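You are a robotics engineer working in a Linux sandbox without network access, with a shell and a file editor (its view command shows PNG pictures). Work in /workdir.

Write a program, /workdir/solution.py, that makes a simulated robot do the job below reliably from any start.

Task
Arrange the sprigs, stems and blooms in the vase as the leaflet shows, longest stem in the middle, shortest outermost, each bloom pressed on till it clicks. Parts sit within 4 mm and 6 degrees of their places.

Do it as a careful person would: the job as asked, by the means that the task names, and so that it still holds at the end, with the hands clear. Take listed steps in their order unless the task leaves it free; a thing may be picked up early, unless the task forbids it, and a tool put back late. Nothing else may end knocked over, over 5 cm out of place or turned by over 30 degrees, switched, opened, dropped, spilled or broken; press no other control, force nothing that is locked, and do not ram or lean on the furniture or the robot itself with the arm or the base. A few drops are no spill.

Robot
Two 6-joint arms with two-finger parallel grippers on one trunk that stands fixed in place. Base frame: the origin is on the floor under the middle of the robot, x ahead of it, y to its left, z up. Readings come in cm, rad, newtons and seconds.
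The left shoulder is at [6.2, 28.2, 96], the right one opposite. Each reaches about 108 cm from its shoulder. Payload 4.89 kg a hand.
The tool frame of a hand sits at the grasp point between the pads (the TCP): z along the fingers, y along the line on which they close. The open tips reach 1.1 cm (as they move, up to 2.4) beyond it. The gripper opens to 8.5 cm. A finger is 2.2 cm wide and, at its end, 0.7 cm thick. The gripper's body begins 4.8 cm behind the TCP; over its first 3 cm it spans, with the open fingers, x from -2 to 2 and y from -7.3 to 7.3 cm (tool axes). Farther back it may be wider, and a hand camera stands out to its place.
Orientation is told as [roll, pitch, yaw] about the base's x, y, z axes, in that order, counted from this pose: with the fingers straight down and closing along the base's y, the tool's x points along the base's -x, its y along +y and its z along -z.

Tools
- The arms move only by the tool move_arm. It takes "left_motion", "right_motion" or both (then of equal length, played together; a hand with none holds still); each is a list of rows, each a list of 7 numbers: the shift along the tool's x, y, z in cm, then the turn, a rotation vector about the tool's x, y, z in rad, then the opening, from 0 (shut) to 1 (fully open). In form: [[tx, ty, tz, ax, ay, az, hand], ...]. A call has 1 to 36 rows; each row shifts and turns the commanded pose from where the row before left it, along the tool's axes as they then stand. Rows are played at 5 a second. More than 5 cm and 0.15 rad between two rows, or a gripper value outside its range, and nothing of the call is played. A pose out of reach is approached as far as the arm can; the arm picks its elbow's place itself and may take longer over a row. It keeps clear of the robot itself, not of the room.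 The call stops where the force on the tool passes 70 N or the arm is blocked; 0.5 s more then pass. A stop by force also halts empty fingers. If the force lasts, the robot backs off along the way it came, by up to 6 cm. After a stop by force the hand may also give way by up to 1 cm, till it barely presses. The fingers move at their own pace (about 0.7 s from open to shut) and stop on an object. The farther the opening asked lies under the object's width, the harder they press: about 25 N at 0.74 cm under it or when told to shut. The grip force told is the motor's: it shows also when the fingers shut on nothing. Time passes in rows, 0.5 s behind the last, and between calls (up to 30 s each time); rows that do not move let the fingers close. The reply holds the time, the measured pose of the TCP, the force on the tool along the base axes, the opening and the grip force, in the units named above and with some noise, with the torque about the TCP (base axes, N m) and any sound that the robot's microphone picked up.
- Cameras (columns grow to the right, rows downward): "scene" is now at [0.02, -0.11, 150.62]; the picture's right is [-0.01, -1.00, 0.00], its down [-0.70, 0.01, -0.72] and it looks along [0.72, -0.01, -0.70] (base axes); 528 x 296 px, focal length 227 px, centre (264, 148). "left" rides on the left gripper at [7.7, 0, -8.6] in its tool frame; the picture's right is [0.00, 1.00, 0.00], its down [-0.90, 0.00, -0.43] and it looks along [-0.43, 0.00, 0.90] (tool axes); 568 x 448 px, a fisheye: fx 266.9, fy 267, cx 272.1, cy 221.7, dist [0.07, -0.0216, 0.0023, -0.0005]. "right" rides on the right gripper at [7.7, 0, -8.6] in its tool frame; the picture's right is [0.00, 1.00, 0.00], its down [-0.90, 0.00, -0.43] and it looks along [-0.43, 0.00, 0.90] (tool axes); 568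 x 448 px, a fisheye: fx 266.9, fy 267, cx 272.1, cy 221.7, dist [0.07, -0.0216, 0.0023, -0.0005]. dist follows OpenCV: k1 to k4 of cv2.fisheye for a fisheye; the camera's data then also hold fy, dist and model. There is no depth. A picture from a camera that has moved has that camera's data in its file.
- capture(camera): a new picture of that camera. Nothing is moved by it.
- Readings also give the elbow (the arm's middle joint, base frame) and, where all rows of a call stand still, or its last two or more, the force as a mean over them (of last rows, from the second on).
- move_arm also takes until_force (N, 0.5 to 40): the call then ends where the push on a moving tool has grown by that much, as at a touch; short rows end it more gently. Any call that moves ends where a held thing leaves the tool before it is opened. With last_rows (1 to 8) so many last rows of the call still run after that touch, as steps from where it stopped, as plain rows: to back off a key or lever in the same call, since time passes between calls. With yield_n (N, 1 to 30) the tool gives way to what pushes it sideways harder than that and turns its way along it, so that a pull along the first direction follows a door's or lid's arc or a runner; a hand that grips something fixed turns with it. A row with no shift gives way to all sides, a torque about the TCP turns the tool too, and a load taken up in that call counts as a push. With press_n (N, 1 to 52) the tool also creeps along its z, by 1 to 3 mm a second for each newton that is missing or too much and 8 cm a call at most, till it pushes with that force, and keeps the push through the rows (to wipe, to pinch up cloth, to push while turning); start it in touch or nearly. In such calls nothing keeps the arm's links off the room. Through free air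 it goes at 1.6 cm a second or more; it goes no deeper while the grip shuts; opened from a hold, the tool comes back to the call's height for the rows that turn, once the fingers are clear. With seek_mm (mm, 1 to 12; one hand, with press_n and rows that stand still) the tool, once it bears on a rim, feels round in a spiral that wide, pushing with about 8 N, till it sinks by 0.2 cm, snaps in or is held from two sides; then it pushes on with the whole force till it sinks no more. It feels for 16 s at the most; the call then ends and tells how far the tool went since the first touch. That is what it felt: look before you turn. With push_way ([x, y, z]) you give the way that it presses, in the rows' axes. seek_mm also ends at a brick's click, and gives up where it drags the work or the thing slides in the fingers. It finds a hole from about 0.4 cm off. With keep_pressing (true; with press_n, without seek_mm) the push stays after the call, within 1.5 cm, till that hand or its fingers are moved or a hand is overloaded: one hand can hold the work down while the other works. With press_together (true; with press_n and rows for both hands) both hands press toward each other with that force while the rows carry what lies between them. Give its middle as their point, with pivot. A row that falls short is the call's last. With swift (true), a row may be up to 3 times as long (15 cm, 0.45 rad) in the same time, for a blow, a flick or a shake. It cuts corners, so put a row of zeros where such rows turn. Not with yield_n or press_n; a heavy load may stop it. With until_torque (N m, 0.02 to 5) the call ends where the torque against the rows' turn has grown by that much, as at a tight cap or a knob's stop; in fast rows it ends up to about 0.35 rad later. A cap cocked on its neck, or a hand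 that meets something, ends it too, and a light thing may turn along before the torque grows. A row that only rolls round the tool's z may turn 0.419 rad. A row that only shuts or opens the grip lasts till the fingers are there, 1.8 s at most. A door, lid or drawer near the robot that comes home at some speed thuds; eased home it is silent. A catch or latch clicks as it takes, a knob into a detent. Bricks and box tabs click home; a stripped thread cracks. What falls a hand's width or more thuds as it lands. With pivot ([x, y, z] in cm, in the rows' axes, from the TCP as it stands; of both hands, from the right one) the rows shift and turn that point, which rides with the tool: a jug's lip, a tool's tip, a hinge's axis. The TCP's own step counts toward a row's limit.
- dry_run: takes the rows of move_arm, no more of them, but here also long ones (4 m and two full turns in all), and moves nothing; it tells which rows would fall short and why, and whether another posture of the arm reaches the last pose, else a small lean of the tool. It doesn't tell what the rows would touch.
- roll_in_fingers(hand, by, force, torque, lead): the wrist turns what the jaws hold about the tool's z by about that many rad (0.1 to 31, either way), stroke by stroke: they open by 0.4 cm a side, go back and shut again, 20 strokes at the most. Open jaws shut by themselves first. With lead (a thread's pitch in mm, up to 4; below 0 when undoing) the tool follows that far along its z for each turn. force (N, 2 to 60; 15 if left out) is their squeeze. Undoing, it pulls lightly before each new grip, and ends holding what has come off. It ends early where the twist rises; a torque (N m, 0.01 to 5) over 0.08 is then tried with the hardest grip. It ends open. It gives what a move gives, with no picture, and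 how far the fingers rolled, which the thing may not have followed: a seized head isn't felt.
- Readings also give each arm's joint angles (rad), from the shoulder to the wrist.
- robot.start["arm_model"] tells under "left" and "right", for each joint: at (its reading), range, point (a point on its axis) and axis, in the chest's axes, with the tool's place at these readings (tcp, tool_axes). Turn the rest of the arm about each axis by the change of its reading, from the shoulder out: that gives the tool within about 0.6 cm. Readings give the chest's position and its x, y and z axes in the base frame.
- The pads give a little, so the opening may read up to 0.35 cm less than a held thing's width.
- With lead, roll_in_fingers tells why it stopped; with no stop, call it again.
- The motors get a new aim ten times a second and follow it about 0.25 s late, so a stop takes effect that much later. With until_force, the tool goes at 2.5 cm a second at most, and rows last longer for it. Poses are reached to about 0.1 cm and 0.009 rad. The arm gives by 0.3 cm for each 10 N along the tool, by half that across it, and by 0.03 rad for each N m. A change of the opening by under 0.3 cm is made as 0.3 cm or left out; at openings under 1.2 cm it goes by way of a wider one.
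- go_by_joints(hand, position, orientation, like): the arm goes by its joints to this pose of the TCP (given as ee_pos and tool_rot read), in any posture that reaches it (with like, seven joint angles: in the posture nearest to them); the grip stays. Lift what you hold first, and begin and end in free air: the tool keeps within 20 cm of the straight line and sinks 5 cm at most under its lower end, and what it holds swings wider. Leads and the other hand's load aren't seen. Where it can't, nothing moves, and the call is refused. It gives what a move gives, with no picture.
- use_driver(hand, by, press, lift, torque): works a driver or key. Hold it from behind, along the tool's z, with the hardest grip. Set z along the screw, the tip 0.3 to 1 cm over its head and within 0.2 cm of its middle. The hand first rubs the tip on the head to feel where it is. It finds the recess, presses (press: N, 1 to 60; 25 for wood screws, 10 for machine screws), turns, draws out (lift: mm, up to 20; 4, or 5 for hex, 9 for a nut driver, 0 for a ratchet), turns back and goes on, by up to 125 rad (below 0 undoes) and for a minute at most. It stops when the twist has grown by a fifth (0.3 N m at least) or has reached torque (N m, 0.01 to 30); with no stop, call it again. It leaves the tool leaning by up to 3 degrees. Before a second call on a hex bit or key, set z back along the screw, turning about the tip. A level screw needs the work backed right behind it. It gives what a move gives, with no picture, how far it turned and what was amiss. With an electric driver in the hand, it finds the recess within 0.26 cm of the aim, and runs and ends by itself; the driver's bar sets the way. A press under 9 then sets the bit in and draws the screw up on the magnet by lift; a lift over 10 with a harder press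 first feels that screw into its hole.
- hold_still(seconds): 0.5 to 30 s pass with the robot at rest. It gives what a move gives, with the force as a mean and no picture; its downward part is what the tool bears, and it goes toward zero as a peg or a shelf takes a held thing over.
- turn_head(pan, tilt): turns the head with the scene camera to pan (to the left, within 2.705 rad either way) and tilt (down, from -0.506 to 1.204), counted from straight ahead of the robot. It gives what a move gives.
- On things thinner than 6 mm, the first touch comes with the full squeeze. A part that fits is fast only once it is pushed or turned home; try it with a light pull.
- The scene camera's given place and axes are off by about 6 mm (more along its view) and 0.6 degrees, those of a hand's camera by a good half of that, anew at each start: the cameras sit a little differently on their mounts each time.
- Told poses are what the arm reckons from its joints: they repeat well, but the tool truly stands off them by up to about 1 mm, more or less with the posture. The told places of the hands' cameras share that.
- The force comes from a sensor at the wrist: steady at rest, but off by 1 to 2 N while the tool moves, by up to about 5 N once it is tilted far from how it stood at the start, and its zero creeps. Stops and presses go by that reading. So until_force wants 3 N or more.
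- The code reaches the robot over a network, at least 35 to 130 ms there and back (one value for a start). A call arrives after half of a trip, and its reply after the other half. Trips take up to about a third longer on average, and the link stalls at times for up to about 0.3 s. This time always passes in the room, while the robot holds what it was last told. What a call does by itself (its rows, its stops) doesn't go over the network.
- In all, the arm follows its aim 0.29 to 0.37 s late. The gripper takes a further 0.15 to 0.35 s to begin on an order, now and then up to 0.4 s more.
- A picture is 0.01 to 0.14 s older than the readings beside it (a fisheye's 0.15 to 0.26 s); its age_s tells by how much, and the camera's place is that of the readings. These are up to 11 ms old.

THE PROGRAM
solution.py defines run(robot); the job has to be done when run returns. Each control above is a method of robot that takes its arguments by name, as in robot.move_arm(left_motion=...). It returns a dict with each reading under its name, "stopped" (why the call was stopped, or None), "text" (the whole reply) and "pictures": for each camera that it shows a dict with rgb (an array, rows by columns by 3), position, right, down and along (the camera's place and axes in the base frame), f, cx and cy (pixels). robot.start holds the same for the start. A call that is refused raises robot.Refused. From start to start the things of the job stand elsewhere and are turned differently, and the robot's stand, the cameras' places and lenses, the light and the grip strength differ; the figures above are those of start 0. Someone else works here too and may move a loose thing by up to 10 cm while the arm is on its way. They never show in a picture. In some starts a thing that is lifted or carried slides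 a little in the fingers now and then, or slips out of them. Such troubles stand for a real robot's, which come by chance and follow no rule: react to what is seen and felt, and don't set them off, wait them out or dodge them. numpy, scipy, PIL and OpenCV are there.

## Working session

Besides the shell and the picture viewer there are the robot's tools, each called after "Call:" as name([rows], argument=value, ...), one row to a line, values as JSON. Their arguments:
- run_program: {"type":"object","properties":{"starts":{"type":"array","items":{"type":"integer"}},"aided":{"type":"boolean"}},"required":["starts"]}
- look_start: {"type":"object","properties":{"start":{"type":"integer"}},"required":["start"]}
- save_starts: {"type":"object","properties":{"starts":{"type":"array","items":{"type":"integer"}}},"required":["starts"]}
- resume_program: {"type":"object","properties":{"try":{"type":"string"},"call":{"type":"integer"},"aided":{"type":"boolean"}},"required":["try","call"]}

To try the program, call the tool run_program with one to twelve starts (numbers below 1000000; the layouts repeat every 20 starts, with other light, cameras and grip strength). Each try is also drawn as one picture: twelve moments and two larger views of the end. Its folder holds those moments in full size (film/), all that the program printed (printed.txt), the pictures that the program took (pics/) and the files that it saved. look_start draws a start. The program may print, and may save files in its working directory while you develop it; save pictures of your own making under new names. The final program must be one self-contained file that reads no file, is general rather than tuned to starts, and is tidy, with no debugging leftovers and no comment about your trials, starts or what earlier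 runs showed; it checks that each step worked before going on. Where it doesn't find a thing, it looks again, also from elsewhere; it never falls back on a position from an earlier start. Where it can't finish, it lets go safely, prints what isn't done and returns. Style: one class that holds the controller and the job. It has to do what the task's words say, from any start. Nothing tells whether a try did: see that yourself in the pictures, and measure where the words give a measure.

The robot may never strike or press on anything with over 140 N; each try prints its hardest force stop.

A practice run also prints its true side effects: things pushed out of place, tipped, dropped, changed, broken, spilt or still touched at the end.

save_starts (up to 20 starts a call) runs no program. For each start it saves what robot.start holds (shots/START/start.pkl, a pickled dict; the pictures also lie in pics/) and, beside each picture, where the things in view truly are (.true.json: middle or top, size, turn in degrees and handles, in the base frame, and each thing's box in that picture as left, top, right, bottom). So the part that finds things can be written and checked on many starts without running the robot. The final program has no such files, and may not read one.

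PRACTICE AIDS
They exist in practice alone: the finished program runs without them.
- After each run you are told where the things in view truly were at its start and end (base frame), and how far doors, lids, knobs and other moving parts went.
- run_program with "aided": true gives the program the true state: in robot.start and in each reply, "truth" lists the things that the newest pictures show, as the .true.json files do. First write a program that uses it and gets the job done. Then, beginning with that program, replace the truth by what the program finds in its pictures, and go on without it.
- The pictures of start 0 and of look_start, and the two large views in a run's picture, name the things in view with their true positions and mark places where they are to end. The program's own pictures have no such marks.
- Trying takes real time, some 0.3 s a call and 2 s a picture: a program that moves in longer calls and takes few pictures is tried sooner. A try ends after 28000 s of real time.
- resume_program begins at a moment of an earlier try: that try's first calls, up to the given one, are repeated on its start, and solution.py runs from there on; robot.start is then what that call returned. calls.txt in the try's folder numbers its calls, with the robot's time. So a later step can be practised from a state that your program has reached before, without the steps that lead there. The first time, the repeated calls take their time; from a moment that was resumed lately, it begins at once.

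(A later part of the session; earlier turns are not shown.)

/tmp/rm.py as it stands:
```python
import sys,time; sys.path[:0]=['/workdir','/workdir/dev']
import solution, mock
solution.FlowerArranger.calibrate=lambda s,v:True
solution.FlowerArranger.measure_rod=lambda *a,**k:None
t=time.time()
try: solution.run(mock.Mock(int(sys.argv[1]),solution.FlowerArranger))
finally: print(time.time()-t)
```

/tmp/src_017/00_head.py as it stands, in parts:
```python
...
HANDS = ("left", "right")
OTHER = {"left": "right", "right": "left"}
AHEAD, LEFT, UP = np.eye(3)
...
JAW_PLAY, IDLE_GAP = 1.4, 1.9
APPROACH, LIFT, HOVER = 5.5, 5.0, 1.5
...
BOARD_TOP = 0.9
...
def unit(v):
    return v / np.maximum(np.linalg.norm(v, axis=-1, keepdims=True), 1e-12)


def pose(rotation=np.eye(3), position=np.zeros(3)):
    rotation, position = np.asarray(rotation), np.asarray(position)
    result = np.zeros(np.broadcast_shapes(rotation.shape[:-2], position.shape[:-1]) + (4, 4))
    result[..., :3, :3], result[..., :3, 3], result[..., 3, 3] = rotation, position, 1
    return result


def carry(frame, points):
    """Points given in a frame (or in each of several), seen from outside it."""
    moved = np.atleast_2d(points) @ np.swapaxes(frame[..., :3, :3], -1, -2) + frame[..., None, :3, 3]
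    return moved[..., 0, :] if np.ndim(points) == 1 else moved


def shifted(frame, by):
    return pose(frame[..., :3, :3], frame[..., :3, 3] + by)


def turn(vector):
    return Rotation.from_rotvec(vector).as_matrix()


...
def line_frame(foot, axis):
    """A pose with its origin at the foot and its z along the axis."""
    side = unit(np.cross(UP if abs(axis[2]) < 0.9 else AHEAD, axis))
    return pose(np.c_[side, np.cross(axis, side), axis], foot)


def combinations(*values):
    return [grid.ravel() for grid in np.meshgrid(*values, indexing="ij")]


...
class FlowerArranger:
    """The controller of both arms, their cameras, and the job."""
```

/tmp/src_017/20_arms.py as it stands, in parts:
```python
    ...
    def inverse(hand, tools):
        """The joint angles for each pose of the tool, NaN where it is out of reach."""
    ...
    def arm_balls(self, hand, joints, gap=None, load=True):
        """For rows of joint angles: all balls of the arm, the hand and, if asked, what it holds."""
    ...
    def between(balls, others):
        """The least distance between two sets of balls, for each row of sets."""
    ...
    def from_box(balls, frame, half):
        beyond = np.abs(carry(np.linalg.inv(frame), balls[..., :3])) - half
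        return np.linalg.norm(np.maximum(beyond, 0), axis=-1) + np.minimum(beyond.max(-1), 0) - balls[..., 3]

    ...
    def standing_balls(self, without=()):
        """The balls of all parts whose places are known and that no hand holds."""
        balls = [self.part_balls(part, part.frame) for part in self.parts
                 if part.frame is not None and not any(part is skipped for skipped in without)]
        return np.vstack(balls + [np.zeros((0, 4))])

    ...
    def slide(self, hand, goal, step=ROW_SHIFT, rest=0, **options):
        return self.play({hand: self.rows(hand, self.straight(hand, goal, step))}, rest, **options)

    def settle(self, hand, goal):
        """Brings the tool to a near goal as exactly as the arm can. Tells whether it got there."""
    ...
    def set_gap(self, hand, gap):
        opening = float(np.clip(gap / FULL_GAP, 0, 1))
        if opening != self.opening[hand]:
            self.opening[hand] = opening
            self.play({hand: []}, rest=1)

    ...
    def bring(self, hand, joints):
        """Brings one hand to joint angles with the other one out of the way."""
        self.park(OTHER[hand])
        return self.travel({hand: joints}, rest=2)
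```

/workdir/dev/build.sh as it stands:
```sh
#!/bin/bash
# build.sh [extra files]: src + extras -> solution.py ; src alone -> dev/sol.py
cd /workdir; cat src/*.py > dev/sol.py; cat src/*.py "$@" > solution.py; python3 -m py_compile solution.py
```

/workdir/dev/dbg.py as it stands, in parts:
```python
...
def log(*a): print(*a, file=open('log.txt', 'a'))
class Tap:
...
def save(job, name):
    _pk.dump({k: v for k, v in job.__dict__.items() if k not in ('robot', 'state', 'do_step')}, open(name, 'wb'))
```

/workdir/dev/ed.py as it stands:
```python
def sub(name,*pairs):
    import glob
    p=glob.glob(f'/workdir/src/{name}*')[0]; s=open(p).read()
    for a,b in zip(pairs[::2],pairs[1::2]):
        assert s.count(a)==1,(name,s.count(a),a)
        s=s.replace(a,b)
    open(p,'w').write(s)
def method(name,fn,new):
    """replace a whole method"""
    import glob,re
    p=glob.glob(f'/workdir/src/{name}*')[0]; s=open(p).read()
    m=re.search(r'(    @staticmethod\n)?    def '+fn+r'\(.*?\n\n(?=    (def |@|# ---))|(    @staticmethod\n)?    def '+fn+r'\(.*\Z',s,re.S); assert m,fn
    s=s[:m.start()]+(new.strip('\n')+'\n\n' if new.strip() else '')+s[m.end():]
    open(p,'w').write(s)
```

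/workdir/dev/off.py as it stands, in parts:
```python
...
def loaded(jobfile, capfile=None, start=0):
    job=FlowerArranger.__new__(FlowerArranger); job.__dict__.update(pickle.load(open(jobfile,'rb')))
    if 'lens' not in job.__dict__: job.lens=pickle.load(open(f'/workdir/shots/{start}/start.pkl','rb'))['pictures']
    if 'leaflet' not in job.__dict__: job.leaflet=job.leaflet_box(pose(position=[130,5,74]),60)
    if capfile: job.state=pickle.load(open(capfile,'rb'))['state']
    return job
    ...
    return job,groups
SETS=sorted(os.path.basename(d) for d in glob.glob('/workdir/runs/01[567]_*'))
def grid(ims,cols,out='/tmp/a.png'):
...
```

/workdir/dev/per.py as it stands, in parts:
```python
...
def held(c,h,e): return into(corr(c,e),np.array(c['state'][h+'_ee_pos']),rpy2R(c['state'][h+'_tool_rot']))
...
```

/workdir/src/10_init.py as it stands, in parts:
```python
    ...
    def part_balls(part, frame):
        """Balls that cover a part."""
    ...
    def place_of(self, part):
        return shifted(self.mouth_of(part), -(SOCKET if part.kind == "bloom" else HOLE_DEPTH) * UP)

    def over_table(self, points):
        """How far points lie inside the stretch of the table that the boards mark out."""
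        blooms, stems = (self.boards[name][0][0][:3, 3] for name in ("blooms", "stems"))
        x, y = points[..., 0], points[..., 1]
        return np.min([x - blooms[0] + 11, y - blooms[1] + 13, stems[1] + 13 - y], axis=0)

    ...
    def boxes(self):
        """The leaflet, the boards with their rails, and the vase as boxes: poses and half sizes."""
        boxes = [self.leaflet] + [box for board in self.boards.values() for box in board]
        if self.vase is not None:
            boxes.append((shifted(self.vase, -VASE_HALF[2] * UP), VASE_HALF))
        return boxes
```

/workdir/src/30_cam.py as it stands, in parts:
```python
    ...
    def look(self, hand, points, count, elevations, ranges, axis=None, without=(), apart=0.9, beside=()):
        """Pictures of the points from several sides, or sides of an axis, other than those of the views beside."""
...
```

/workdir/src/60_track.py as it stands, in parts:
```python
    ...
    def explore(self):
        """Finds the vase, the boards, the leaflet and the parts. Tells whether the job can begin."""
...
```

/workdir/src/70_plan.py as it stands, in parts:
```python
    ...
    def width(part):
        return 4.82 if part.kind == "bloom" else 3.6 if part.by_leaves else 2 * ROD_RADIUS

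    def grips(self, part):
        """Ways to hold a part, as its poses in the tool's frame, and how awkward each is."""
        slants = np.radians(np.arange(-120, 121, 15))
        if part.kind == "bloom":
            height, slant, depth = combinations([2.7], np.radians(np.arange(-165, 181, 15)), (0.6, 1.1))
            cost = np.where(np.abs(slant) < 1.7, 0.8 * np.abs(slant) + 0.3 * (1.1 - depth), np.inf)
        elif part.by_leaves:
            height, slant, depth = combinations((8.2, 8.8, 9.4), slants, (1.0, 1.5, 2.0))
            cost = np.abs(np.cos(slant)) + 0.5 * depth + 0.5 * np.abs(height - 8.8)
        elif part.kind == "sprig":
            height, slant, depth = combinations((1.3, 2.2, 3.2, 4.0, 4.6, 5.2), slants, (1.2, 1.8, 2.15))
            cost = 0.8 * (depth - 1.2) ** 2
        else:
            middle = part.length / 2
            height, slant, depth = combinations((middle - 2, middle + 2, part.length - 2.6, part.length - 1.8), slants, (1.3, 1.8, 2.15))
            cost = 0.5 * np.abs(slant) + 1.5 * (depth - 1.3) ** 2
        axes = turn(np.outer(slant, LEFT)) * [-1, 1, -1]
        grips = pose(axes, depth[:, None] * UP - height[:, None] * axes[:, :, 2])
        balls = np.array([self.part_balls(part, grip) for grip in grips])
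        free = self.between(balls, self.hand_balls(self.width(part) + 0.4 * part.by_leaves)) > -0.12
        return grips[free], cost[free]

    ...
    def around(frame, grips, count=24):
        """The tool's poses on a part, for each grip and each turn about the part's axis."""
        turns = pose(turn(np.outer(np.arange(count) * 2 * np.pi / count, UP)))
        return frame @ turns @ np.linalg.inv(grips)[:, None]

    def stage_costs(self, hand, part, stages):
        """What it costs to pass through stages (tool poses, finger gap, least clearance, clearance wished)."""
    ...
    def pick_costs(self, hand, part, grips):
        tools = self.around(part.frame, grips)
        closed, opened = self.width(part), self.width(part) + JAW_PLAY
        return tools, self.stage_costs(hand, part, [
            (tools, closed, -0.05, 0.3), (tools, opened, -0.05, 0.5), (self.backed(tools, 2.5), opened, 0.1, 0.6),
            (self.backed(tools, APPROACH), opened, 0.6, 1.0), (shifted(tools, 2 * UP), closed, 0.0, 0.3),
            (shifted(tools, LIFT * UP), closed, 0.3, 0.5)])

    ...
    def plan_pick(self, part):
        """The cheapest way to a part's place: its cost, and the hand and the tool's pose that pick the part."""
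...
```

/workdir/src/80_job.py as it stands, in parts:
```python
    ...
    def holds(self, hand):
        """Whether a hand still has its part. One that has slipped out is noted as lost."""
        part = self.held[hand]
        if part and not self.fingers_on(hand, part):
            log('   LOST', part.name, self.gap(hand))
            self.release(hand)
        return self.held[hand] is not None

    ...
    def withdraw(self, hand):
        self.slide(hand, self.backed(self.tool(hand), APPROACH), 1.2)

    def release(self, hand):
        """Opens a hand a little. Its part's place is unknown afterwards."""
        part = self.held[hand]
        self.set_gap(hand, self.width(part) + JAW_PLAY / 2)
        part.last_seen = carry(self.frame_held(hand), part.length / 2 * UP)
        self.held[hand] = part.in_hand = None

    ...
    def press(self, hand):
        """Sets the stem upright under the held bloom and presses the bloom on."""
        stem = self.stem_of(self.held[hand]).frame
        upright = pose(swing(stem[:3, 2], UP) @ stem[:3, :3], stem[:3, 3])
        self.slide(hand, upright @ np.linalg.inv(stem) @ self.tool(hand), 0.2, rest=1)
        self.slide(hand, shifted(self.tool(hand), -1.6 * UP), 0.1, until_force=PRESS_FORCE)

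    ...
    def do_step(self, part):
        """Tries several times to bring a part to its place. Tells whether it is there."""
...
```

```bash
cd /workdir && python3 - <<'E'
import sys; sys.path.insert(0,'/workdir/dev')
from ed import *
method('80','lay_down','''
    def lay_down(self, hand):
        """Lays a held part on a free spot of the table."""
        part, options = self.held[hand], []
        for _ in range(400):
            heading = turn(self.random.uniform(0, 2 * np.pi) * UP) @ AHEAD
            axis = unit(heading + {"sprig": 0.2, "stem": 0.0, "bloom": self.random.choice([0.8, 99])}[part.kind] * UP)
            frame = line_frame(np.r_[self.random.uniform([62, -35], [100, 45]), self.table + 0.7], axis)
            shadow = self.part_balls(part, frame) * [1, 1, 0, 1] + [0, 0, self.table + BOARD_TOP, 0]
            room = min(self.between(shadow[None], self.standing_balls())[0], self.over_table(shadow).min(),
                       *(self.from_box(shadow, *box).min() for box in self.boxes()))
            if room > 1.5:
                tools = self.around(frame, part.in_hand[None])[0]
                costs = self.stage_costs(hand, part, [(shifted(tools, rise * UP), self.width(part) + JAW_PLAY, 0.1, 0.4)
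                                                      for rise in (0, LIFT)])
                options.append((costs.min() - 0.5 * min(room, 5) + 0.05 * shadow[:, 0].max(), tools[costs.argmin()]))
        for cost, tool in sorted(options, key=lambda option: option[0])[:5]:
            if np.isfinite(cost) and self.holds(hand) and self.bring(hand, self.inverse(hand, shifted(tool, LIFT * UP))[0]):
                self.slide(hand, shifted(tool, -UP), 0.5, until_force=4)
                break
        if self.held[hand]:
            self.release(hand)
            self.withdraw(hand)
''')
E
cat > dev/t3.py <<'E'

def run(robot):
    t0 = _tm.time()
    tap = Tap(robot); job = tap.job = FlowerArranger(tap)
    job.explore(); save(job, f'job{tap.n:03d}.pkl')
    x, y = job.vase[:2, 3]
    if x > 83 or (x > 80 and y < 5):
        for p in job.parts[:3]:
            log('STEP', p.name, p.hole, 'call', tap.n); save(job, f'job{tap.n:03d}.pkl')
            print(job.do_step(p), end=' ')
        return
    stem, bloom = (job.parts[7], job.parts[9]) if y < 2 else (job.parts[11], job.parts[12])
    job.do_step(stem)
    def truth():
        T = job.state['truth']; out = []
        for t in T:
            if t['centre'][2] > 82 and ('bloom' in t['name'] or 'stem' in t['name']):
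                out.append((np.array(t['centre'][:2]) - job.place_of(bloom)[:2, 3], t['tilt'], t['name']))
        return sorted(out, key=lambda o: 'stem' in o[2])
    def note(*a): log('X', *a, 'gap', job.gap(hand_[0]), 'tcp', job.tool(hand_[0])[:2, 3] - job.place_of(bloom)[:2, 3], *[f'{o[2][:5]} {o[0]} t{o[1]}' for o in truth()])
    def wait(s): job.state = tap.hold_still(seconds=s)
    hand_ = []
    def finish(hand):
        hand_.append(hand); job.press(hand)
        job.look(OTHER[hand], carry(job.place_of(stem), np.outer([5, 8, 11, 14], UP)), 1, (5, 18), (25,), axis=UP, without=job.parts)
        wait(.5); note('pressed', job.clicked)
        b = truth()[0][0]
        job.settle(hand, shifted(job.tool(hand), np.r_[-b, 0])); note('centred')
        job.set_gap(hand, 5.05); wait(1.5); note('ajar')
        job.set_gap(hand, 6.2); wait(3); note('open')
        job.held[hand] = bloom.in_hand = None
        z = job.tool(hand)[2, 3]; nominal = job.place_of(bloom)[:3, 3]
        for k, gap in enumerate((4.95, 0, 5.1, 4.85, 0, 5.0, 4.9, 4.7)):
            b = truth()[0][0]
            if np.linalg.norm(b) < .3:
                wait(4); note('still')
                job.set_gap(hand, 0); T = job.tool(hand)
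                job.slide(hand, shifted(T, .5 * T[:3, 1]), .2); job.set_gap(hand, 6.4); job.slide(hand, T, .2); wait(1); note('knocked')
                b = truth()[0][0]
            T = job.tool(hand); y = np.r_[unit(b + 1e-6), 0]; y = y * np.sign(y @ T[:3, 1] + 1e-9)
            opts = [pose(np.c_[np.cross(s * y, -UP), s * y, -UP], [*nominal[:2], z]) for s in (1, -1)]
            goal = next(o for o in opts if abs(job.inverse(hand, o)[0, 5]) < 2.8)
            job.slide(hand, shifted(T, 4 * UP), 2); job.slide(hand, shifted(goal, 4 * UP)); job.slide(hand, goal, 1); job.settle(hand, goal)
            job.set_gap(hand, 5.6); job.set_gap(hand, gap); wait(1); note('caged', gap)
            if gap < 4.8: job.set_gap(hand, 5.05); wait(1); note('ajar')
            job.set_gap(hand, 6.4); wait(3); note('open')
        bloom.placed = True; bloom.frame = job.place_of(bloom)
    job.finish = finish
    job.do_step(bloom)
    print('real', round(_tm.time() - t0), 'sim', job.state['time'])
E
cat > /tmp/q5.py <<'E'
import sys; sys.path.insert(0,'/workdir/dev')
from off import *
for s in (21,23,26):
    d=f'/workdir/runs/017_start{s}'
    job=loaded(sorted(glob.glob(d+'/job*.pkl'))[-1],sorted(glob.glob(d+'/c[0-9]*.pkl'))[-1])
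    for p in job.parts: p.by_leaves=False
    top=job.boards['blooms'][0][0]@pose(position=.45*UP); job.boards['blooms'][1]=(top@pose(position=(7.5,0,1.1)),np.array([1.35,11.15,1.1]))
    part=job.parts[2]
    for bl in (False,True):
        part.by_leaves=bl; t=time.time(); c,h,T=job.plan_pick(part); print(s,bl,c,h,T[:3,3],T[:3,2],(np.linalg.inv(part.frame)@T)[:3,3],time.time()-t)
E
python3 /tmp/q5.py; python3 dev/rm.py 20 q
```

```text
21 False inf left [94.31 -4.1  74.44] [ 0.6  -0.8   0.05] [1.04 0.   0.7 ] 0.758610725402832
21 True 2.416544136812773 right [101.29  -4.32  76.86] [ 0.58  0.07 -0.81] [-0.    1.73  7.8 ] 0.06622123718261719
23 False inf left [95.08 -6.02 74.35] [-0.75 -0.66  0.04] [1.04 0.   0.7 ] 0.8171818256378174
23 True inf left [ 96.27 -12.89  74.95] [-0.75 -0.66  0.04] [ 0.87 -0.    7.7 ] 0.16741132736206055
26 False inf left [82.17 -9.08 74.46] [ 0.09 -0.99  0.11] [ 1.04 -0.    0.7 ] 0.9735391139984131
26 True 1.2277271010084672 right [ 89.4  -13.16  77.36] [ 0.09 -0.32 -0.94] [0.26 0.97 9.4 ] 0.25784730911254883
===== 015_start20 vase [69.28  3.52] -104
sprig   True cpu 3 sim 31 {'route': 5, 'aim': 1, 'enter': 1}
sprig   True cpu 2 sim 38 {'route': 6, 'aim': 1, 'enter': 1}
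sprig   True cpu 14 sim 58 {'route': 14, 'meeting_place': 1, 'hand_over': 1, 'route_FAIL': 3, 'aim': 1, 'enter': 1}
short   True cpu 6 sim 59 {'route': 10, 'meeting_place': 1, 'hand_over': 1, 'aim': 1, 'enter': 1}
short   True cpu 9 sim 59 {'route': 11, 'meeting_place': 1, 'hand_over': 1, 'aim': 1, 'route_FAIL': 1, 'enter': 1}
pink    True cpu 2 sim 43 {'route': 6, 'aim': 1, 'enter': 1}
red     True cpu 2 sim 41 {'route': 5, 'aim': 1, 'enter': 1}
medium  True cpu 3 sim 59 {'route': 11, 'meeting_place': 1, 'hand_over': 1, 'aim': 1, 'enter': 1}
medium  True cpu 3 sim 57 {'route': 11, 'meeting_place': 1, 'hand_over': 1, 'aim': 1, 'enter': 1}
yellow  True cpu 2 sim 45 {'route': 6, 'aim': 1, 'enter': 1}
purple  True cpu 2 sim 38 {'route': 6, 'aim': 1, 'enter': 1}
long    True cpu 5 sim 61 {'route': 11, 'meeting_place': 1, 'hand_over': 1, 'aim': 1, 'enter': 1}
orange  True cpu 3 sim 64 {'route': 10, 'meeting_place': 1, 'hand_over': 1, 'aim': 1, 'enter': 1}Traceback (most recent call last):
  File "/workdir/dev/rm.py", line 9, in <module>
    n=int(d[-2:]); old,g=dataset(d); vs=g['calib']+g['survey']
                         ~~~~~~~^^^
  File "/workdir/dev/off.py", line 26, in dataset
    d='/workdir/runs/'+d; job=loaded(d+'/job.pkl'); job.truth=pickle.load(open(d+'/truth.pkl','rb')); groups={}; key='calib'
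                              ~~~~~~^^^^^^^^^^^^^^
  File "/workdir/dev/off.py", line 19, in loaded
    job=FlowerArranger.__new__(FlowerArranger); job.__dict__.update(pickle.load(open(jobfile,'rb')))
                                                                                ~~~~^^^^^^^^^^^^^^
FileNotFoundError: [Errno 2] No such file or directory: '/workdir/runs/017_start20/job.pkl'
```

```bash
cd /workdir && sed -i 's/01\[567\]_/01[56]_/' dev/off.py && python3 - <<'E'
import sys; sys.path.insert(0,'/workdir/dev')
from ed import *
sub('70','3.6 if part.by_leaves','2.6 if part.by_leaves',
'combinations((8.2, 8.8, 9.4), slants, (1.0, 1.5, 2.0))','combinations((8.6, 9.1, 9.6), slants, (1.2, 1.7, 2.1))',
'np.abs(height - 8.8)','np.abs(height - 9.1)',
'self.width(part) + 0.4 * part.by_leaves','self.width(part) + JAW_PLAY * part.by_leaves')
E
python3 /tmp/q5.py; dev/build.sh dev/dbg.py dev/t3.py; (for s in 21 22 23 25 26 27 29 30 33 35 36 37 39; do nice python3 dev/rm.py $s q; done > /tmp/mock_all.txt 2>&1 &)
```

```text
21 False inf left [94.31 -4.1  74.44] [ 0.6  -0.8   0.05] [1.04 0.   0.7 ] 0.7259321212768555
21 True 2.5642912467625028 right [101.03  -4.35  76.92] [ 0.58  0.07 -0.81] [-0.    1.82  7.55] 0.0632474422454834
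23 False inf left [95.08 -6.02 74.35] [-0.75 -0.66  0.04] [1.04 0.   0.7 ] 0.8951196670532227
23 True inf left [ 96.5  -13.15  74.97] [-0.75 -0.66  0.04] [ 1.04 -0.    8.  ] 0.2472991943359375
26 False inf left [82.17 -9.08 74.46] [ 0.09 -0.99  0.11] [ 1.04 -0.    0.7 ] 1.3735480308532715
26 True 0.9892975682725884 right [ 89.12 -12.97  77.48] [ 0.09 -0.32 -0.94] [0.31 1.16 9.1 ] 0.3338799476623535
```

```bash
cd /workdir && cat > /tmp/q6.py <<'E'
import sys; sys.path.insert(0,'/workdir/dev')
from off import *
d='/workdir/runs/017_start23'
job=loaded(sorted(glob.glob(d+'/job*.pkl'))[-1],sorted(glob.glob(d+'/c[0-9]*.pkl'))[-1])
for p in job.parts: p.by_leaves=False
top=job.boards['blooms'][0][0]@pose(position=.45*UP); job.boards['blooms'][1]=(top@pose(position=(7.5,0,1.1)),np.array([1.35,11.15,1.1]))
print(top, job.table)
part=job.parts[2]; part.by_leaves=True
grips,aw=job.grips(part)
def desc(g):
    ax=g[:3,2]; h=-g[0,3]/ax[0] if abs(ax[0])>1e-6 else np.nan
    return f"h{h:.1f} s{np.degrees(np.arctan2(-ax[0],-ax[2])):.0f} d{g[2,3]+h*ax[2]:.1f}"
print(sorted(set(desc(g) for g in grips)))
tools=job.around(part.frame,grips).reshape(-1,4,4)
for hand in HANDS:
    q=job.inverse(hand,tools); ok=np.isfinite(q[:,0]); print(hand,ok.sum())
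    if ok.any():
        b=job.arm_balls(hand,q[ok],4.0,load=False)
        t=(b[...,2]-74-b[...,3]).min(1)
        bx=[job.from_box(b,*x).min(1) for x in job.boxes()]
        pt=job.between(b,job.standing_balls([part]))
        allv=np.c_[t,np.transpose(bx),pt]
        o=np.argsort(-allv.min(1))[:4]
        for i in o: print(allv[i],tools[ok][i][:3,2],desc(grips[np.flatnonzero(ok)[i]//24]))
E
python3 /tmp/q6.py
```

```text
[[  1.     0.     0.    82.5 ]
 [  0.     1.     0.   -18.5 ]
 [  0.     0.     1.    74.87]
 [  0.     0.     0.     1.  ]] 73.96933505424398
['h8.6 s-105 d1.2', 'h8.6 s-105 d1.7', 'h8.6 s-105 d2.1', 'h8.6 s-120 d1.2', 'h8.6 s-120 d1.7', 'h8.6 s-120 d2.1', 'h8.6 s-15 d1.2', 'h8.6 s-15 d1.7', 'h8.6 s-15 d2.1', 'h8.6 s-30 d1.2', 'h8.6 s-30 d1.7', 'h8.6 s-30 d2.1', 'h8.6 s-45 d1.2', 'h8.6 s-45 d1.7', 'h8.6 s-45 d2.1', 'h8.6 s-60 d1.2', 'h8.6 s-60 d1.7', 'h8.6 s-60 d2.1', 'h8.6 s-75 d1.2', 'h8.6 s-75 d1.7', 'h8.6 s-75 d2.1', 'h8.6 s-90 d1.2', 'h8.6 s-90 d1.7', 'h8.6 s-90 d2.1', 'h8.6 s105 d1.2', 'h8.6 s105 d1.7', 'h8.6 s105 d2.1', 'h8.6 s120 d1.2', 'h8.6 s120 d1.7', 'h8.6 s120 d2.1', 'h8.6 s15 d1.2', 'h8.6 s15 d1.7', 'h8.6 s15 d2.1', 'h8.6 s30 d1.2', 'h8.6 s30 d1.7', 'h8.6 s30 d2.1', 'h8.6 s45 d1.2', 'h8.6 s45 d1.7', 'h8.6 s45 d2.1', 'h8.6 s60 d1.2', 'h8.6 s60 d1.7', 'h8.6 s60 d2.1', 'h8.6 s75 d1.2', 'h8.6 s75 d1.7', 'h8.6 s75 d2.1', 'h8.6 s90 d1.2', 'h8.6 s90 d1.7', 'h8.6 s90 d2.1', 'h9.1 s-105 d1.2', 'h9.1 s-105 d1.7', 'h9.1 s-105 d2.1', 'h9.1 s-120 d1.2', 'h9.1 s-120 d1.7', 'h9.1 s-120 d2.1', 'h9.1 s-15 d1.2', 'h9.1 s-15 d1.7', 'h9.1 s-15 d2.1', 'h9.1 s-30 d1.2', 'h9.1 s-30 d1.7', 'h9.1 s-30 d2.1', 'h9.1 s-45 d1.2', 'h9.1 s-45 d1.7', 'h9.1 s-45 d2.1', 'h9.1 s-60 d1.2', 'h9.1 s-60 d1.7', 'h9.1 s-60 d2.1', 'h9.1 s-75 d1.2', 'h9.1 s-75 d1.7', 'h9.1 s-75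 d2.1', 'h9.1 s-90 d1.2', 'h9.1 s-90 d1.7', 'h9.1 s-90 d2.1', 'h9.1 s105 d1.2', 'h9.1 s105 d1.7', 'h9.1 s105 d2.1', 'h9.1 s120 d1.2', 'h9.1 s120 d1.7', 'h9.1 s120 d2.1', 'h9.1 s15 d1.2', 'h9.1 s15 d1.7', 'h9.1 s15 d2.1', 'h9.1 s30 d1.2', 'h9.1 s30 d1.7', 'h9.1 s30 d2.1', 'h9.1 s45 d1.2', 'h9.1 s45 d1.7', 'h9.1 s45 d2.1', 'h9.1 s60 d1.2', 'h9.1 s60 d1.7', 'h9.1 s60 d2.1', 'h9.1 s75 d1.2', 'h9.1 s75 d1.7', 'h9.1 s75 d2.1', 'h9.1 s90 d1.2', 'h9.1 s90 d1.7', 'h9.1 s90 d2.1', 'h9.6 s-105 d1.2', 'h9.6 s-105 d1.7', 'h9.6 s-105 d2.1', 'h9.6 s-120 d1.2', 'h9.6 s-120 d1.7', 'h9.6 s-120 d2.1', 'h9.6 s-15 d1.2', 'h9.6 s-15 d1.7', 'h9.6 s-15 d2.1', 'h9.6 s-30 d1.2', 'h9.6 s-30 d1.7', 'h9.6 s-30 d2.1', 'h9.6 s-45 d1.2', 'h9.6 s-45 d1.7', 'h9.6 s-45 d2.1', 'h9.6 s-60 d1.2', 'h9.6 s-60 d1.7', 'h9.6 s-60 d2.1', 'h9.6 s-75 d1.2', 'h9.6 s-75 d1.7', 'h9.6 s-75 d2.1', 'h9.6 s-90 d1.2', 'h9.6 s-90 d1.7', 'h9.6 s-90 d2.1', 'h9.6 s105 d1.2', 'h9.6 s105 d1.7', 'h9.6 s105 d2.1', 'h9.6 s120 d1.2', 'h9.6 s120 d1.7', 'h9.6 s120 d2.1', 'h9.6 s15 d1.2', 'h9.6 s15 d1.7', 'h9.6 s15 d2.1', 'h9.6 s30 d1.2', 'h9.6 s30 d1.7', 'h9.6 s30 d2.1', 'h9.6 s45 d1.2', 'h9.6 s45 d1.7', 'h9.6 s45 d2.1', 'h9.6 s60 d1.2', 'h9.6 s60 d1.7', 'h9.6 s60 d2.1', 'h9.6 s75 d1.2', 'h9.6 s75 d1.7', 'h9.6 s75 d2.1', 'h9.6 s90 d1.2', 'h9.6 s90 d1.7', 'h9.6 s90 d2.1', 'hnan s0 dnan']
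left 76
[-1.33 10.4  17.09 18.6  22.87 -1.13 -1.71 -0.8  -1.7 ] [ 0.73 -0.18 -0.66] h8.6 s-105 d1.7
[-1.33 10.4  17.09 18.6  22.87 -1.13 -1.71 -0.8  -1.7 ] [ 0.73 -0.18 -0.66] h8.6 s105 d1.7
[-0.74 10.13 11.59 12.25 16.74 -1.03 -1.79  1.43 -1.15] [ 0.53 -0.47 -0.71] h8.6 s-120 d2.1
[-0.74 10.13 11.59 12.25 16.74 -1.03 -1.79  1.43 -1.15] [ 0.53 -0.47 -0.71] h8.6 s120 d2.1
right 736
[-0.1   9.62 30.14 30.44 30.24 -0.43  0.23 10.73  3.93] [ 0.27 -0.03 -0.96] h9.6 s90 d1.7
[-0.1   9.62 35.03 35.46 35.12 -0.43  0.23 15.22  3.93] [ 0.27 -0.03 -0.96] h9.6 s-90 d1.7
[ 0.02  9.78 37.84 38.07 37.83 -0.43  0.   17.37  4.91] [ 0.14  0.46 -0.88] h9.6 s60 d2.1
[ 0.02  9.78 38.52 40.33 39.07 -0.43  0.   20.68  4.91] [ 0.14  0.46 -0.88] h9.6 s-60 d2.1
```

```bash
cd /workdir && python3 - <<'E'
import sys; sys.path.insert(0,'/workdir/dev')
from ed import *
sub('70','slants, (1.2, 1.7, 2.1))','slants, (1.2, 1.7, 2.1, 2.5))',
'tools = self.around(part.frame, grips)\n','tools = self.around(part.frame, grips, 48)\n')
E
python3 /tmp/q5.py; dev/build.sh dev/dbg.py dev/t3.py
```

```text
21 False inf left [94.31 -4.1  74.44] [ 0.6  -0.8   0.05] [1.04 0.   0.7 ] 1.2212817668914795
21 True 2.34157715631652 right [101.33  -4.6   77.27] [ 0.56  0.18 -0.81] [-0.28  2.15  7.85] 0.2853689193725586
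23 False inf left [95.08 -6.02 74.35] [-0.75 -0.66  0.04] [1.04 0.   0.7 ] 1.5192060470581055
23 True 3.467441493218209 right [ 95.43 -14.77  77.58] [ 0.14 -0.06 -0.99] [-0.33  2.48  9.6 ] 0.49535536766052246
26 False inf left [82.17 -9.08 74.46] [ 0.09 -0.99  0.11] [ 1.04 -0.    0.7 ] 1.2635350227355957
26 True 0.944870705124428 right [ 89.05 -13.11  77.51] [ 0.15 -0.21 -0.97] [0.16 1.19 9.1 ] 0.7664210796356201
```

Call:
run_program(starts=[20,21,22,23,25,26], aided=true)

```text
start 20: the program ran to its end; ended at 458 s after 234 calls; force stops 0; side effects: sl bloom2 is still touched; picture: runs/018_start20/film.png
truly, at the start (base frame, cm): blue and white vase middle [69.3, 3.6, 77.2], turned -105.0 degrees; short flower stem middle [83.2, 29.0, 76.4], turned -97.0 degrees; medium flower stem middle [84.8, 42.4, 76.4], turned -97.0 degrees; long flower stem middle [83.7, 33.4, 76.4], turned -97.0 degrees; medium flower stem middle [82.7, 24.5, 76.4], turned -97.0 degrees; short flower stem middle [84.3, 37.9, 76.4], turned -97.0 degrees; leaf sprig middle [89.3, -11.7, 75.2], turned 142.0 degrees; leaf sprig middle [80.1, -18.2, 75.6], turned -145.0 degrees; leaf sprig middle [85.5, -31.4, 80.3], turned -130.0 degrees; pink bloom middle [77.8, -30.8, 76.8], turned 124.0 degrees; yellow bloom middle [65.7, -13.7, 75.9], turned -6.0 degrees; orange bloom middle [72.0, -9.1, 76.6], turned 27.0 degrees; purple bloom middle [70.0, -31.5, 76.8], turned 180.0 degrees; red bloom middle [68.7, -22.6, 76.8], turned 4.0 degrees; stem board middle [83.7, 33.4, 75.2], turned -97.0 degrees; bloom board middle [77.5, -23.5, 75.5], turned -90.0 degrees
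truly, at the end (base frame, cm): blue and white vase middle [69.3, 3.6, 77.2], turned -105.0 degrees; short flower stem middle [83.2, 28.9, 76.4], turned -97.0 degrees; medium flower stem middle [84.8, 42.3, 76.4], turned -97.0 degrees; long flower stem middle [71.0, 3.1, 85.1], turned 139.0 degrees; medium flower stem middle [82.7, 24.5, 76.4], turned -97.0 degrees; short flower stem middle [84.3, 37.9, 76.4], turned -97.0 degrees; leaf sprig middle [89.3, -11.7, 75.2], turned 142.0 degrees; leaf sprig middle [80.1, -18.2, 75.6], turned -145.0 degrees; leaf sprig middle [85.5, -31.4, 80.3], turned -130.0 degrees; pink bloom middle [77.8, -30.8, 76.8], turned 124.0 degrees; yellow bloom middle [65.7, -13.7, 75.9], turned -6.0 degrees; orange bloom middle [71.1, 3.1, 94.9], turned 167.0 degrees; purple bloom middle [70.0, -31.5, 76.8], turned 180.0 degrees; red bloom middle [68.7, -22.6, 76.8], turned 4.0 degrees; stem board middle [83.7, 33.4, 75.2], turned -97.0 degrees; bloom board middle [77.5, -23.5, 75.5], turned -90.0 degrees
real 888 sim 458.3

start 21: the program ran to its end; ended at 834 s after 342 calls; force stops 0; side effects: none; picture: runs/018_start21/film.png
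truly, at the start (base frame, cm): blue and white vase middle [85.8, 9.7, 77.2], turned -39.0 degrees; short flower stem middle [96.2, 38.3, 76.4], turned -74.0 degrees; medium flower stem middle [92.5, 51.3, 76.4], turned -74.0 degrees; long flower stem middle [94.9, 42.7, 76.4], turned -74.0 degrees; medium flower stem middle [97.4, 34.0, 76.4], turned -74.0 degrees; short flower stem middle [93.7, 47.0, 76.4], turned -74.0 degrees; leaf sprig middle [95.2, -18.1, 80.4], turned -159.0 degrees; leaf sprig middle [95.1, -25.9, 80.3], turned -134.0 degrees; pink bloom middle [86.9, -21.5, 76.8], turned 176.0 degrees; yellow bloom middle [78.0, -6.0, 76.8], turned -148.0 degrees; orange bloom middle [87.4, -13.5, 76.8], turned 176.0 degrees; purple bloom middle [83.5, -28.3, 76.8], turned -172.0 degrees; red bloom middle [75.3, -15.5, 75.5], turned 73.0 degrees; bloom board middle [87.6, -17.5, 75.5], turned -94.0 degrees
truly, at the end (base frame, cm): blue and white vase middle [85.8, 9.7, 77.2], turned -39.0 degrees; short flower stem middle [96.2, 38.3, 76.4], turned -74.0 degrees; medium flower stem middle [92.5, 51.3, 76.4], turned -74.0 degrees; long flower stem middle [94.9, 42.7, 76.4], turned -74.0 degrees; medium flower stem middle [97.4, 34.0, 76.4], turned -74.0 degrees; short flower stem middle [93.7, 47.0, 76.4], turned -74.0 degrees; leaf sprig middle [95.3, 22.7, 74.7], turned -41.0 degrees; leaf sprig middle [80.1, 12.0, 81.9], turned -127.0 degrees; leaf sprig middle [84.7, 8.3, 81.9], turned -109.0 degrees; pink bloom middle [86.8, -21.5, 76.8], turned 176.0 degrees; yellow bloom middle [78.0, -6.1, 76.8], turned -148.0 degrees; orange bloom middle [87.4, -13.6, 76.8], turned 176.0 degrees; purple bloom middle [83.5, -28.3, 76.8], turned -172.0 degrees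; red bloom middle [75.3, -15.5, 75.5], turned 72.0 degrees; stem board middle [94.9, 42.7, 75.2], turned -74.0 degrees; flower leaflet middle [121.6, -1.5, 87.3], turned -89.0 degrees
True True False

start 22: the program ran to its end; ended at 396 s after 196 calls; force stops 0; side effects: sl bloom2 is still touched; picture: runs/018_start22/film.png
truly, at the start (base frame, cm): blue and white vase middle [81.2, 8.7, 77.2], turned 54.0 degrees; short flower stem middle [86.3, 36.2, 76.4], turned -101.0 degrees; medium flower stem middle [88.8, 49.4, 76.4], turned -101.0 degrees; long flower stem middle [87.1, 40.6, 76.4], turned -101.0 degrees; medium flower stem middle [85.5, 31.7, 76.4], turned -101.0 degrees; short flower stem middle [88.0, 45.0, 76.4], turned -101.0 degrees; leaf sprig middle [96.5, 5.8, 75.2], turned 128.0 degrees; leaf sprig middle [89.1, -18.2, 80.4], turned -156.0 degrees; leaf sprig middle [88.0, -26.2, 77.2], turned 110.0 degrees; pink bloom middle [80.9, -22.0, 76.8], turned 179.0 degrees; yellow bloom middle [72.9, -12.3, 76.8], turned 23.0 degrees; orange bloom middle [81.1, -14.0, 76.8], turned 179.0 degrees; purple bloom middle [72.7, -23.8, 76.8], turned 66.0 degrees; red bloom middle [81.7, -6.6, 76.8], turned 166.0 degrees; bloom board middle [81.5, -18.0, 75.5], turned -91.0 degrees; stem board middle [87.1, 40.6, 75.2], turned -101.0 degrees
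truly, at the end (base frame, cm): blue and white vase middle [81.2, 8.7, 77.2], turned 54.0 degrees; short flower stem middle [86.3, 36.2, 76.4], turned -101.0 degrees; medium flower stem middle [88.8, 49.4, 76.4], turned -101.0 degrees; long flower stem middle [79.8, 9.6, 85.1], turned 153.0 degrees; medium flower stem middle [85.5, 31.7, 76.4], turned -101.0 degrees; short flower stem middle [88.0, 45.0, 76.4], turned -101.0 degrees; leaf sprig middle [96.5, 5.8, 75.2], turned 128.0 degrees; leaf sprig middle [89.1, -18.2, 80.4], turned -156.0 degrees; leaf sprig middle [88.0, -26.2, 77.2], turned 110.0 degrees; pink bloom middle [80.9, -22.0, 76.8], turned 179.0 degrees; yellow bloom middle [72.9, -12.3, 76.8], turned 23.0 degrees; orange bloom middle [79.8, 9.3, 94.9], turned -171.0 degrees; purple bloom middle [72.7, -23.8, 76.8], turned 66.0 degrees; red bloom middle [81.7, -6.6, 76.8], turned 166.0 degrees; bloom board middle [81.5, -18.0, 75.5], turned -91.0 degrees; stem board middle [87.1, 40.6, 75.2], turned -101.0 degrees
real 806 sim 395.5

start 23: the program ran to its end; ended at 639 s after 265 calls; force stops 0; side effects: none; picture: runs/018_start23/film.png
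truly, at the start (base frame, cm): blue and white vase middle [85.3, 10.5, 77.2], turned 39.0 degrees; short flower stem middle [91.0, 32.5, 76.4], turned -89.0 degrees; medium flower stem middle [90.9, 46.0, 76.4], turned -89.0 degrees; long flower stem middle [91.0, 37.0, 76.4], turned -89.0 degrees; medium flower stem middle [91.1, 28.0, 76.4], turned -89.0 degrees; short flower stem middle [91.0, 41.5, 76.4], turned -89.0 degrees; leaf sprig middle [94.9, -10.8, 75.2], turned -79.0 degrees; leaf sprig middle [88.5, -14.3, 77.7], turned -77.0 degrees; leaf sprig middle [90.5, -26.4, 80.3], turned -130.0 degrees; pink bloom middle [83.6, -26.1, 76.8], turned -84.0 degrees; yellow bloom middle [73.9, -7.8, 76.8], turned -142.0 degrees; orange bloom middle [82.0, -14.5, 76.8], turned -180.0 degrees; purple bloom middle [72.7, -29.4, 76.8], turned -137.0 degrees; red bloom middle [72.6, -17.9, 76.8], turned -146.0 degrees
truly, at the end (base frame, cm): blue and white vase middle [85.3, 10.5, 77.2], turned 39.0 degrees; short flower stem middle [91.0, 32.5, 76.4], turned -89.0 degrees; medium flower stem middle [90.9, 46.0, 76.4], turned -89.0 degrees; long flower stem middle [91.0, 37.0, 76.4], turned -89.0 degrees; medium flower stem middle [91.1, 28.0, 76.4], turned -89.0 degrees; short flower stem middle [91.0, 41.5, 76.4], turned -89.0 degrees; leaf sprig middle [90.9, 12.6, 81.9], turned -4.0 degrees; leaf sprig middle [81.6, 4.8, 81.9], turned 44.0 degrees; leaf sprig middle [87.0, 9.1, 81.9], turned -116.0 degrees; pink bloom middle [83.6, -26.1, 76.8], turned -84.0 degrees; yellow bloom middle [73.9, -7.8, 76.8], turned -142.0 degrees; orange bloom middle [82.0, -14.5, 76.8], turned -180.0 degrees; purple bloom middle [72.7, -29.4, 76.8], turned -137.0 degrees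; red bloom middle [72.6, -17.9, 76.8], turned -146.0 degrees; stem board middle [91.0, 37.0, 75.2], turned -89.0 degrees; flower leaflet middle [115.2, 10.5, 87.3], turned -86.0 degrees
True True True

start 25: the program ran to its end; ended at 486 s after 221 calls; force stops 0; side effects: sl bloom1 is still touched; picture: runs/018_start25/film.png
truly, at the start (base frame, cm): blue and white vase middle [74.3, 1.0, 77.2], turned -165.0 degrees; short flower stem middle [83.9, 29.2, 76.4], turned -102.0 degrees; medium flower stem middle [86.6, 42.4, 76.4], turned -102.0 degrees; long flower stem middle [84.8, 33.6, 76.4], turned -102.0 degrees; medium flower stem middle [83.0, 24.7, 76.4], turned -102.0 degrees; short flower stem middle [85.7, 38.0, 76.4], turned -102.0 degrees; leaf sprig middle [90.5, -12.8, 75.2], turned 94.0 degrees; leaf sprig middle [78.0, -25.5, 75.6], turned 72.0 degrees; leaf sprig middle [85.5, -31.4, 80.3], turned -130.0 degrees; pink bloom middle [77.0, -27.5, 76.8], turned 180.0 degrees; yellow bloom middle [65.3, -14.7, 75.6], turned -143.0 degrees; orange bloom middle [76.3, -13.0, 76.4], turned 30.0 degrees; purple bloom middle [68.5, -36.1, 75.9], turned 126.0 degrees; red bloom middle [68.3, -23.0, 76.4], turned 173.0 degrees; bloom board middle [77.5, -23.5, 75.5], turned -90.0 degrees; stem board middle [84.8, 33.6, 75.2], turned -102.0 degrees
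truly, at the end (base frame, cm): blue and white vase middle [74.3, 1.0, 77.2], turned -165.0 degrees; short flower stem middle [83.9, 29.2, 76.4], turned -102.0 degrees; medium flower stem middle [86.6, 42.4, 76.4], turned -102.0 degrees; long flower stem middle [84.8, 33.6, 76.4], turned -102.0 degrees; medium flower stem middle [78.6, 0.3, 83.6], turned -99.0 degrees; short flower stem middle [85.7, 38.0, 76.4], turned -102.0 degrees; leaf sprig middle [90.5, -12.8, 75.2], turned 94.0 degrees; leaf sprig middle [78.0, -25.5, 75.6], turned 72.0 degrees; leaf sprig middle [85.5, -31.4, 80.3], turned -130.0 degrees; pink bloom middle [77.0, -27.5, 76.8], turned 180.0 degrees; yellow bloom middle [78.7, 0.4, 91.9], turned 166.0 degrees; orange bloom middle [76.3, -13.0, 76.4], turned 30.0 degrees; purple bloom middle [68.5, -36.1, 75.9], turned 126.0 degrees; red bloom middle [68.3, -23.0, 76.4], turned 173.0 degrees; bloom board middle [77.5, -23.5, 75.5], turned -90.0 degrees; flower leaflet middle [112.7, -4.2, 87.3], turned -89.0 degrees
real 977 sim 485.7

start 26: the program ran to its end; ended at 295 s after 123 calls; force stops 0; side effects: none; picture: runs/018_start26/film.png
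truly, at the start (base frame, cm): blue and white vase middle [81.2, 3.2, 77.2], turned 9.0 degrees; short flower stem middle [83.4, 33.8, 76.4], turned -81.0 degrees; medium flower stem middle [81.3, 47.1, 76.4], turned -81.0 degrees; long flower stem middle [82.7, 38.2, 76.4], turned -81.0 degrees; medium flower stem middle [84.1, 29.3, 76.4], turned -81.0 degrees; short flower stem middle [82.0, 42.7, 76.4], turned -81.0 degrees; leaf sprig middle [85.8, -11.9, 75.8], turned -25.0 degrees; leaf sprig middle [85.1, -23.6, 80.4], turned -155.0 degrees; leaf sprig middle [85.5, -31.4, 80.3], turned -130.0 degrees; pink bloom middle [77.0, -27.5, 76.8], turned -180.0 degrees; yellow bloom middle [69.8, -19.6, 76.8], turned -1.0 degrees; orange bloom middle [77.0, -19.5, 76.8], turned -180.0 degrees; purple bloom middle [67.8, -36.9, 75.9], turned -19.0 degrees; red bloom middle [77.8, -11.0, 75.9], turned -120.0 degrees; bloom board middle [77.5, -23.5, 75.5], turned -90.0 degrees
truly, at the end (base frame, cm): blue and white vase middle [81.3, 3.2, 77.2], turned 9.0 degrees; short flower stem middle [83.4, 33.8, 76.4], turned -81.0 degrees; medium flower stem middle [81.3, 47.1, 76.4], turned -81.0 degrees; long flower stem middle [82.7, 38.2, 76.4], turned -81.0 degrees; medium flower stem middle [84.1, 29.3, 76.4], turned -81.0 degrees; short flower stem middle [82.0, 42.7, 76.4], turned -81.0 degrees; leaf sprig middle [87.7, 2.2, 82.0], turned -148.0 degrees; leaf sprig middle [75.6, 0.5, 81.9], turned -88.0 degrees; leaf sprig middle [81.8, 1.3, 81.9], turned -136.0 degrees; pink bloom middle [77.0, -27.5, 76.8], turned 180.0 degrees; yellow bloom middle [69.8, -19.6, 76.8], turned -1.0 degrees; orange bloom middle [77.0, -19.5, 76.8], turned 180.0 degrees;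 purple bloom middle [67.8, -36.9, 75.9], turned -19.0 degrees; red bloom middle [77.8, -11.0, 75.9], turned -120.0 degrees; flower leaflet middle [111.3, -3.6, 87.3], turned -102.0 degrees; bloom board middle [77.5, -23.6, 75.5], turned -90.0 degrees
True True True
```

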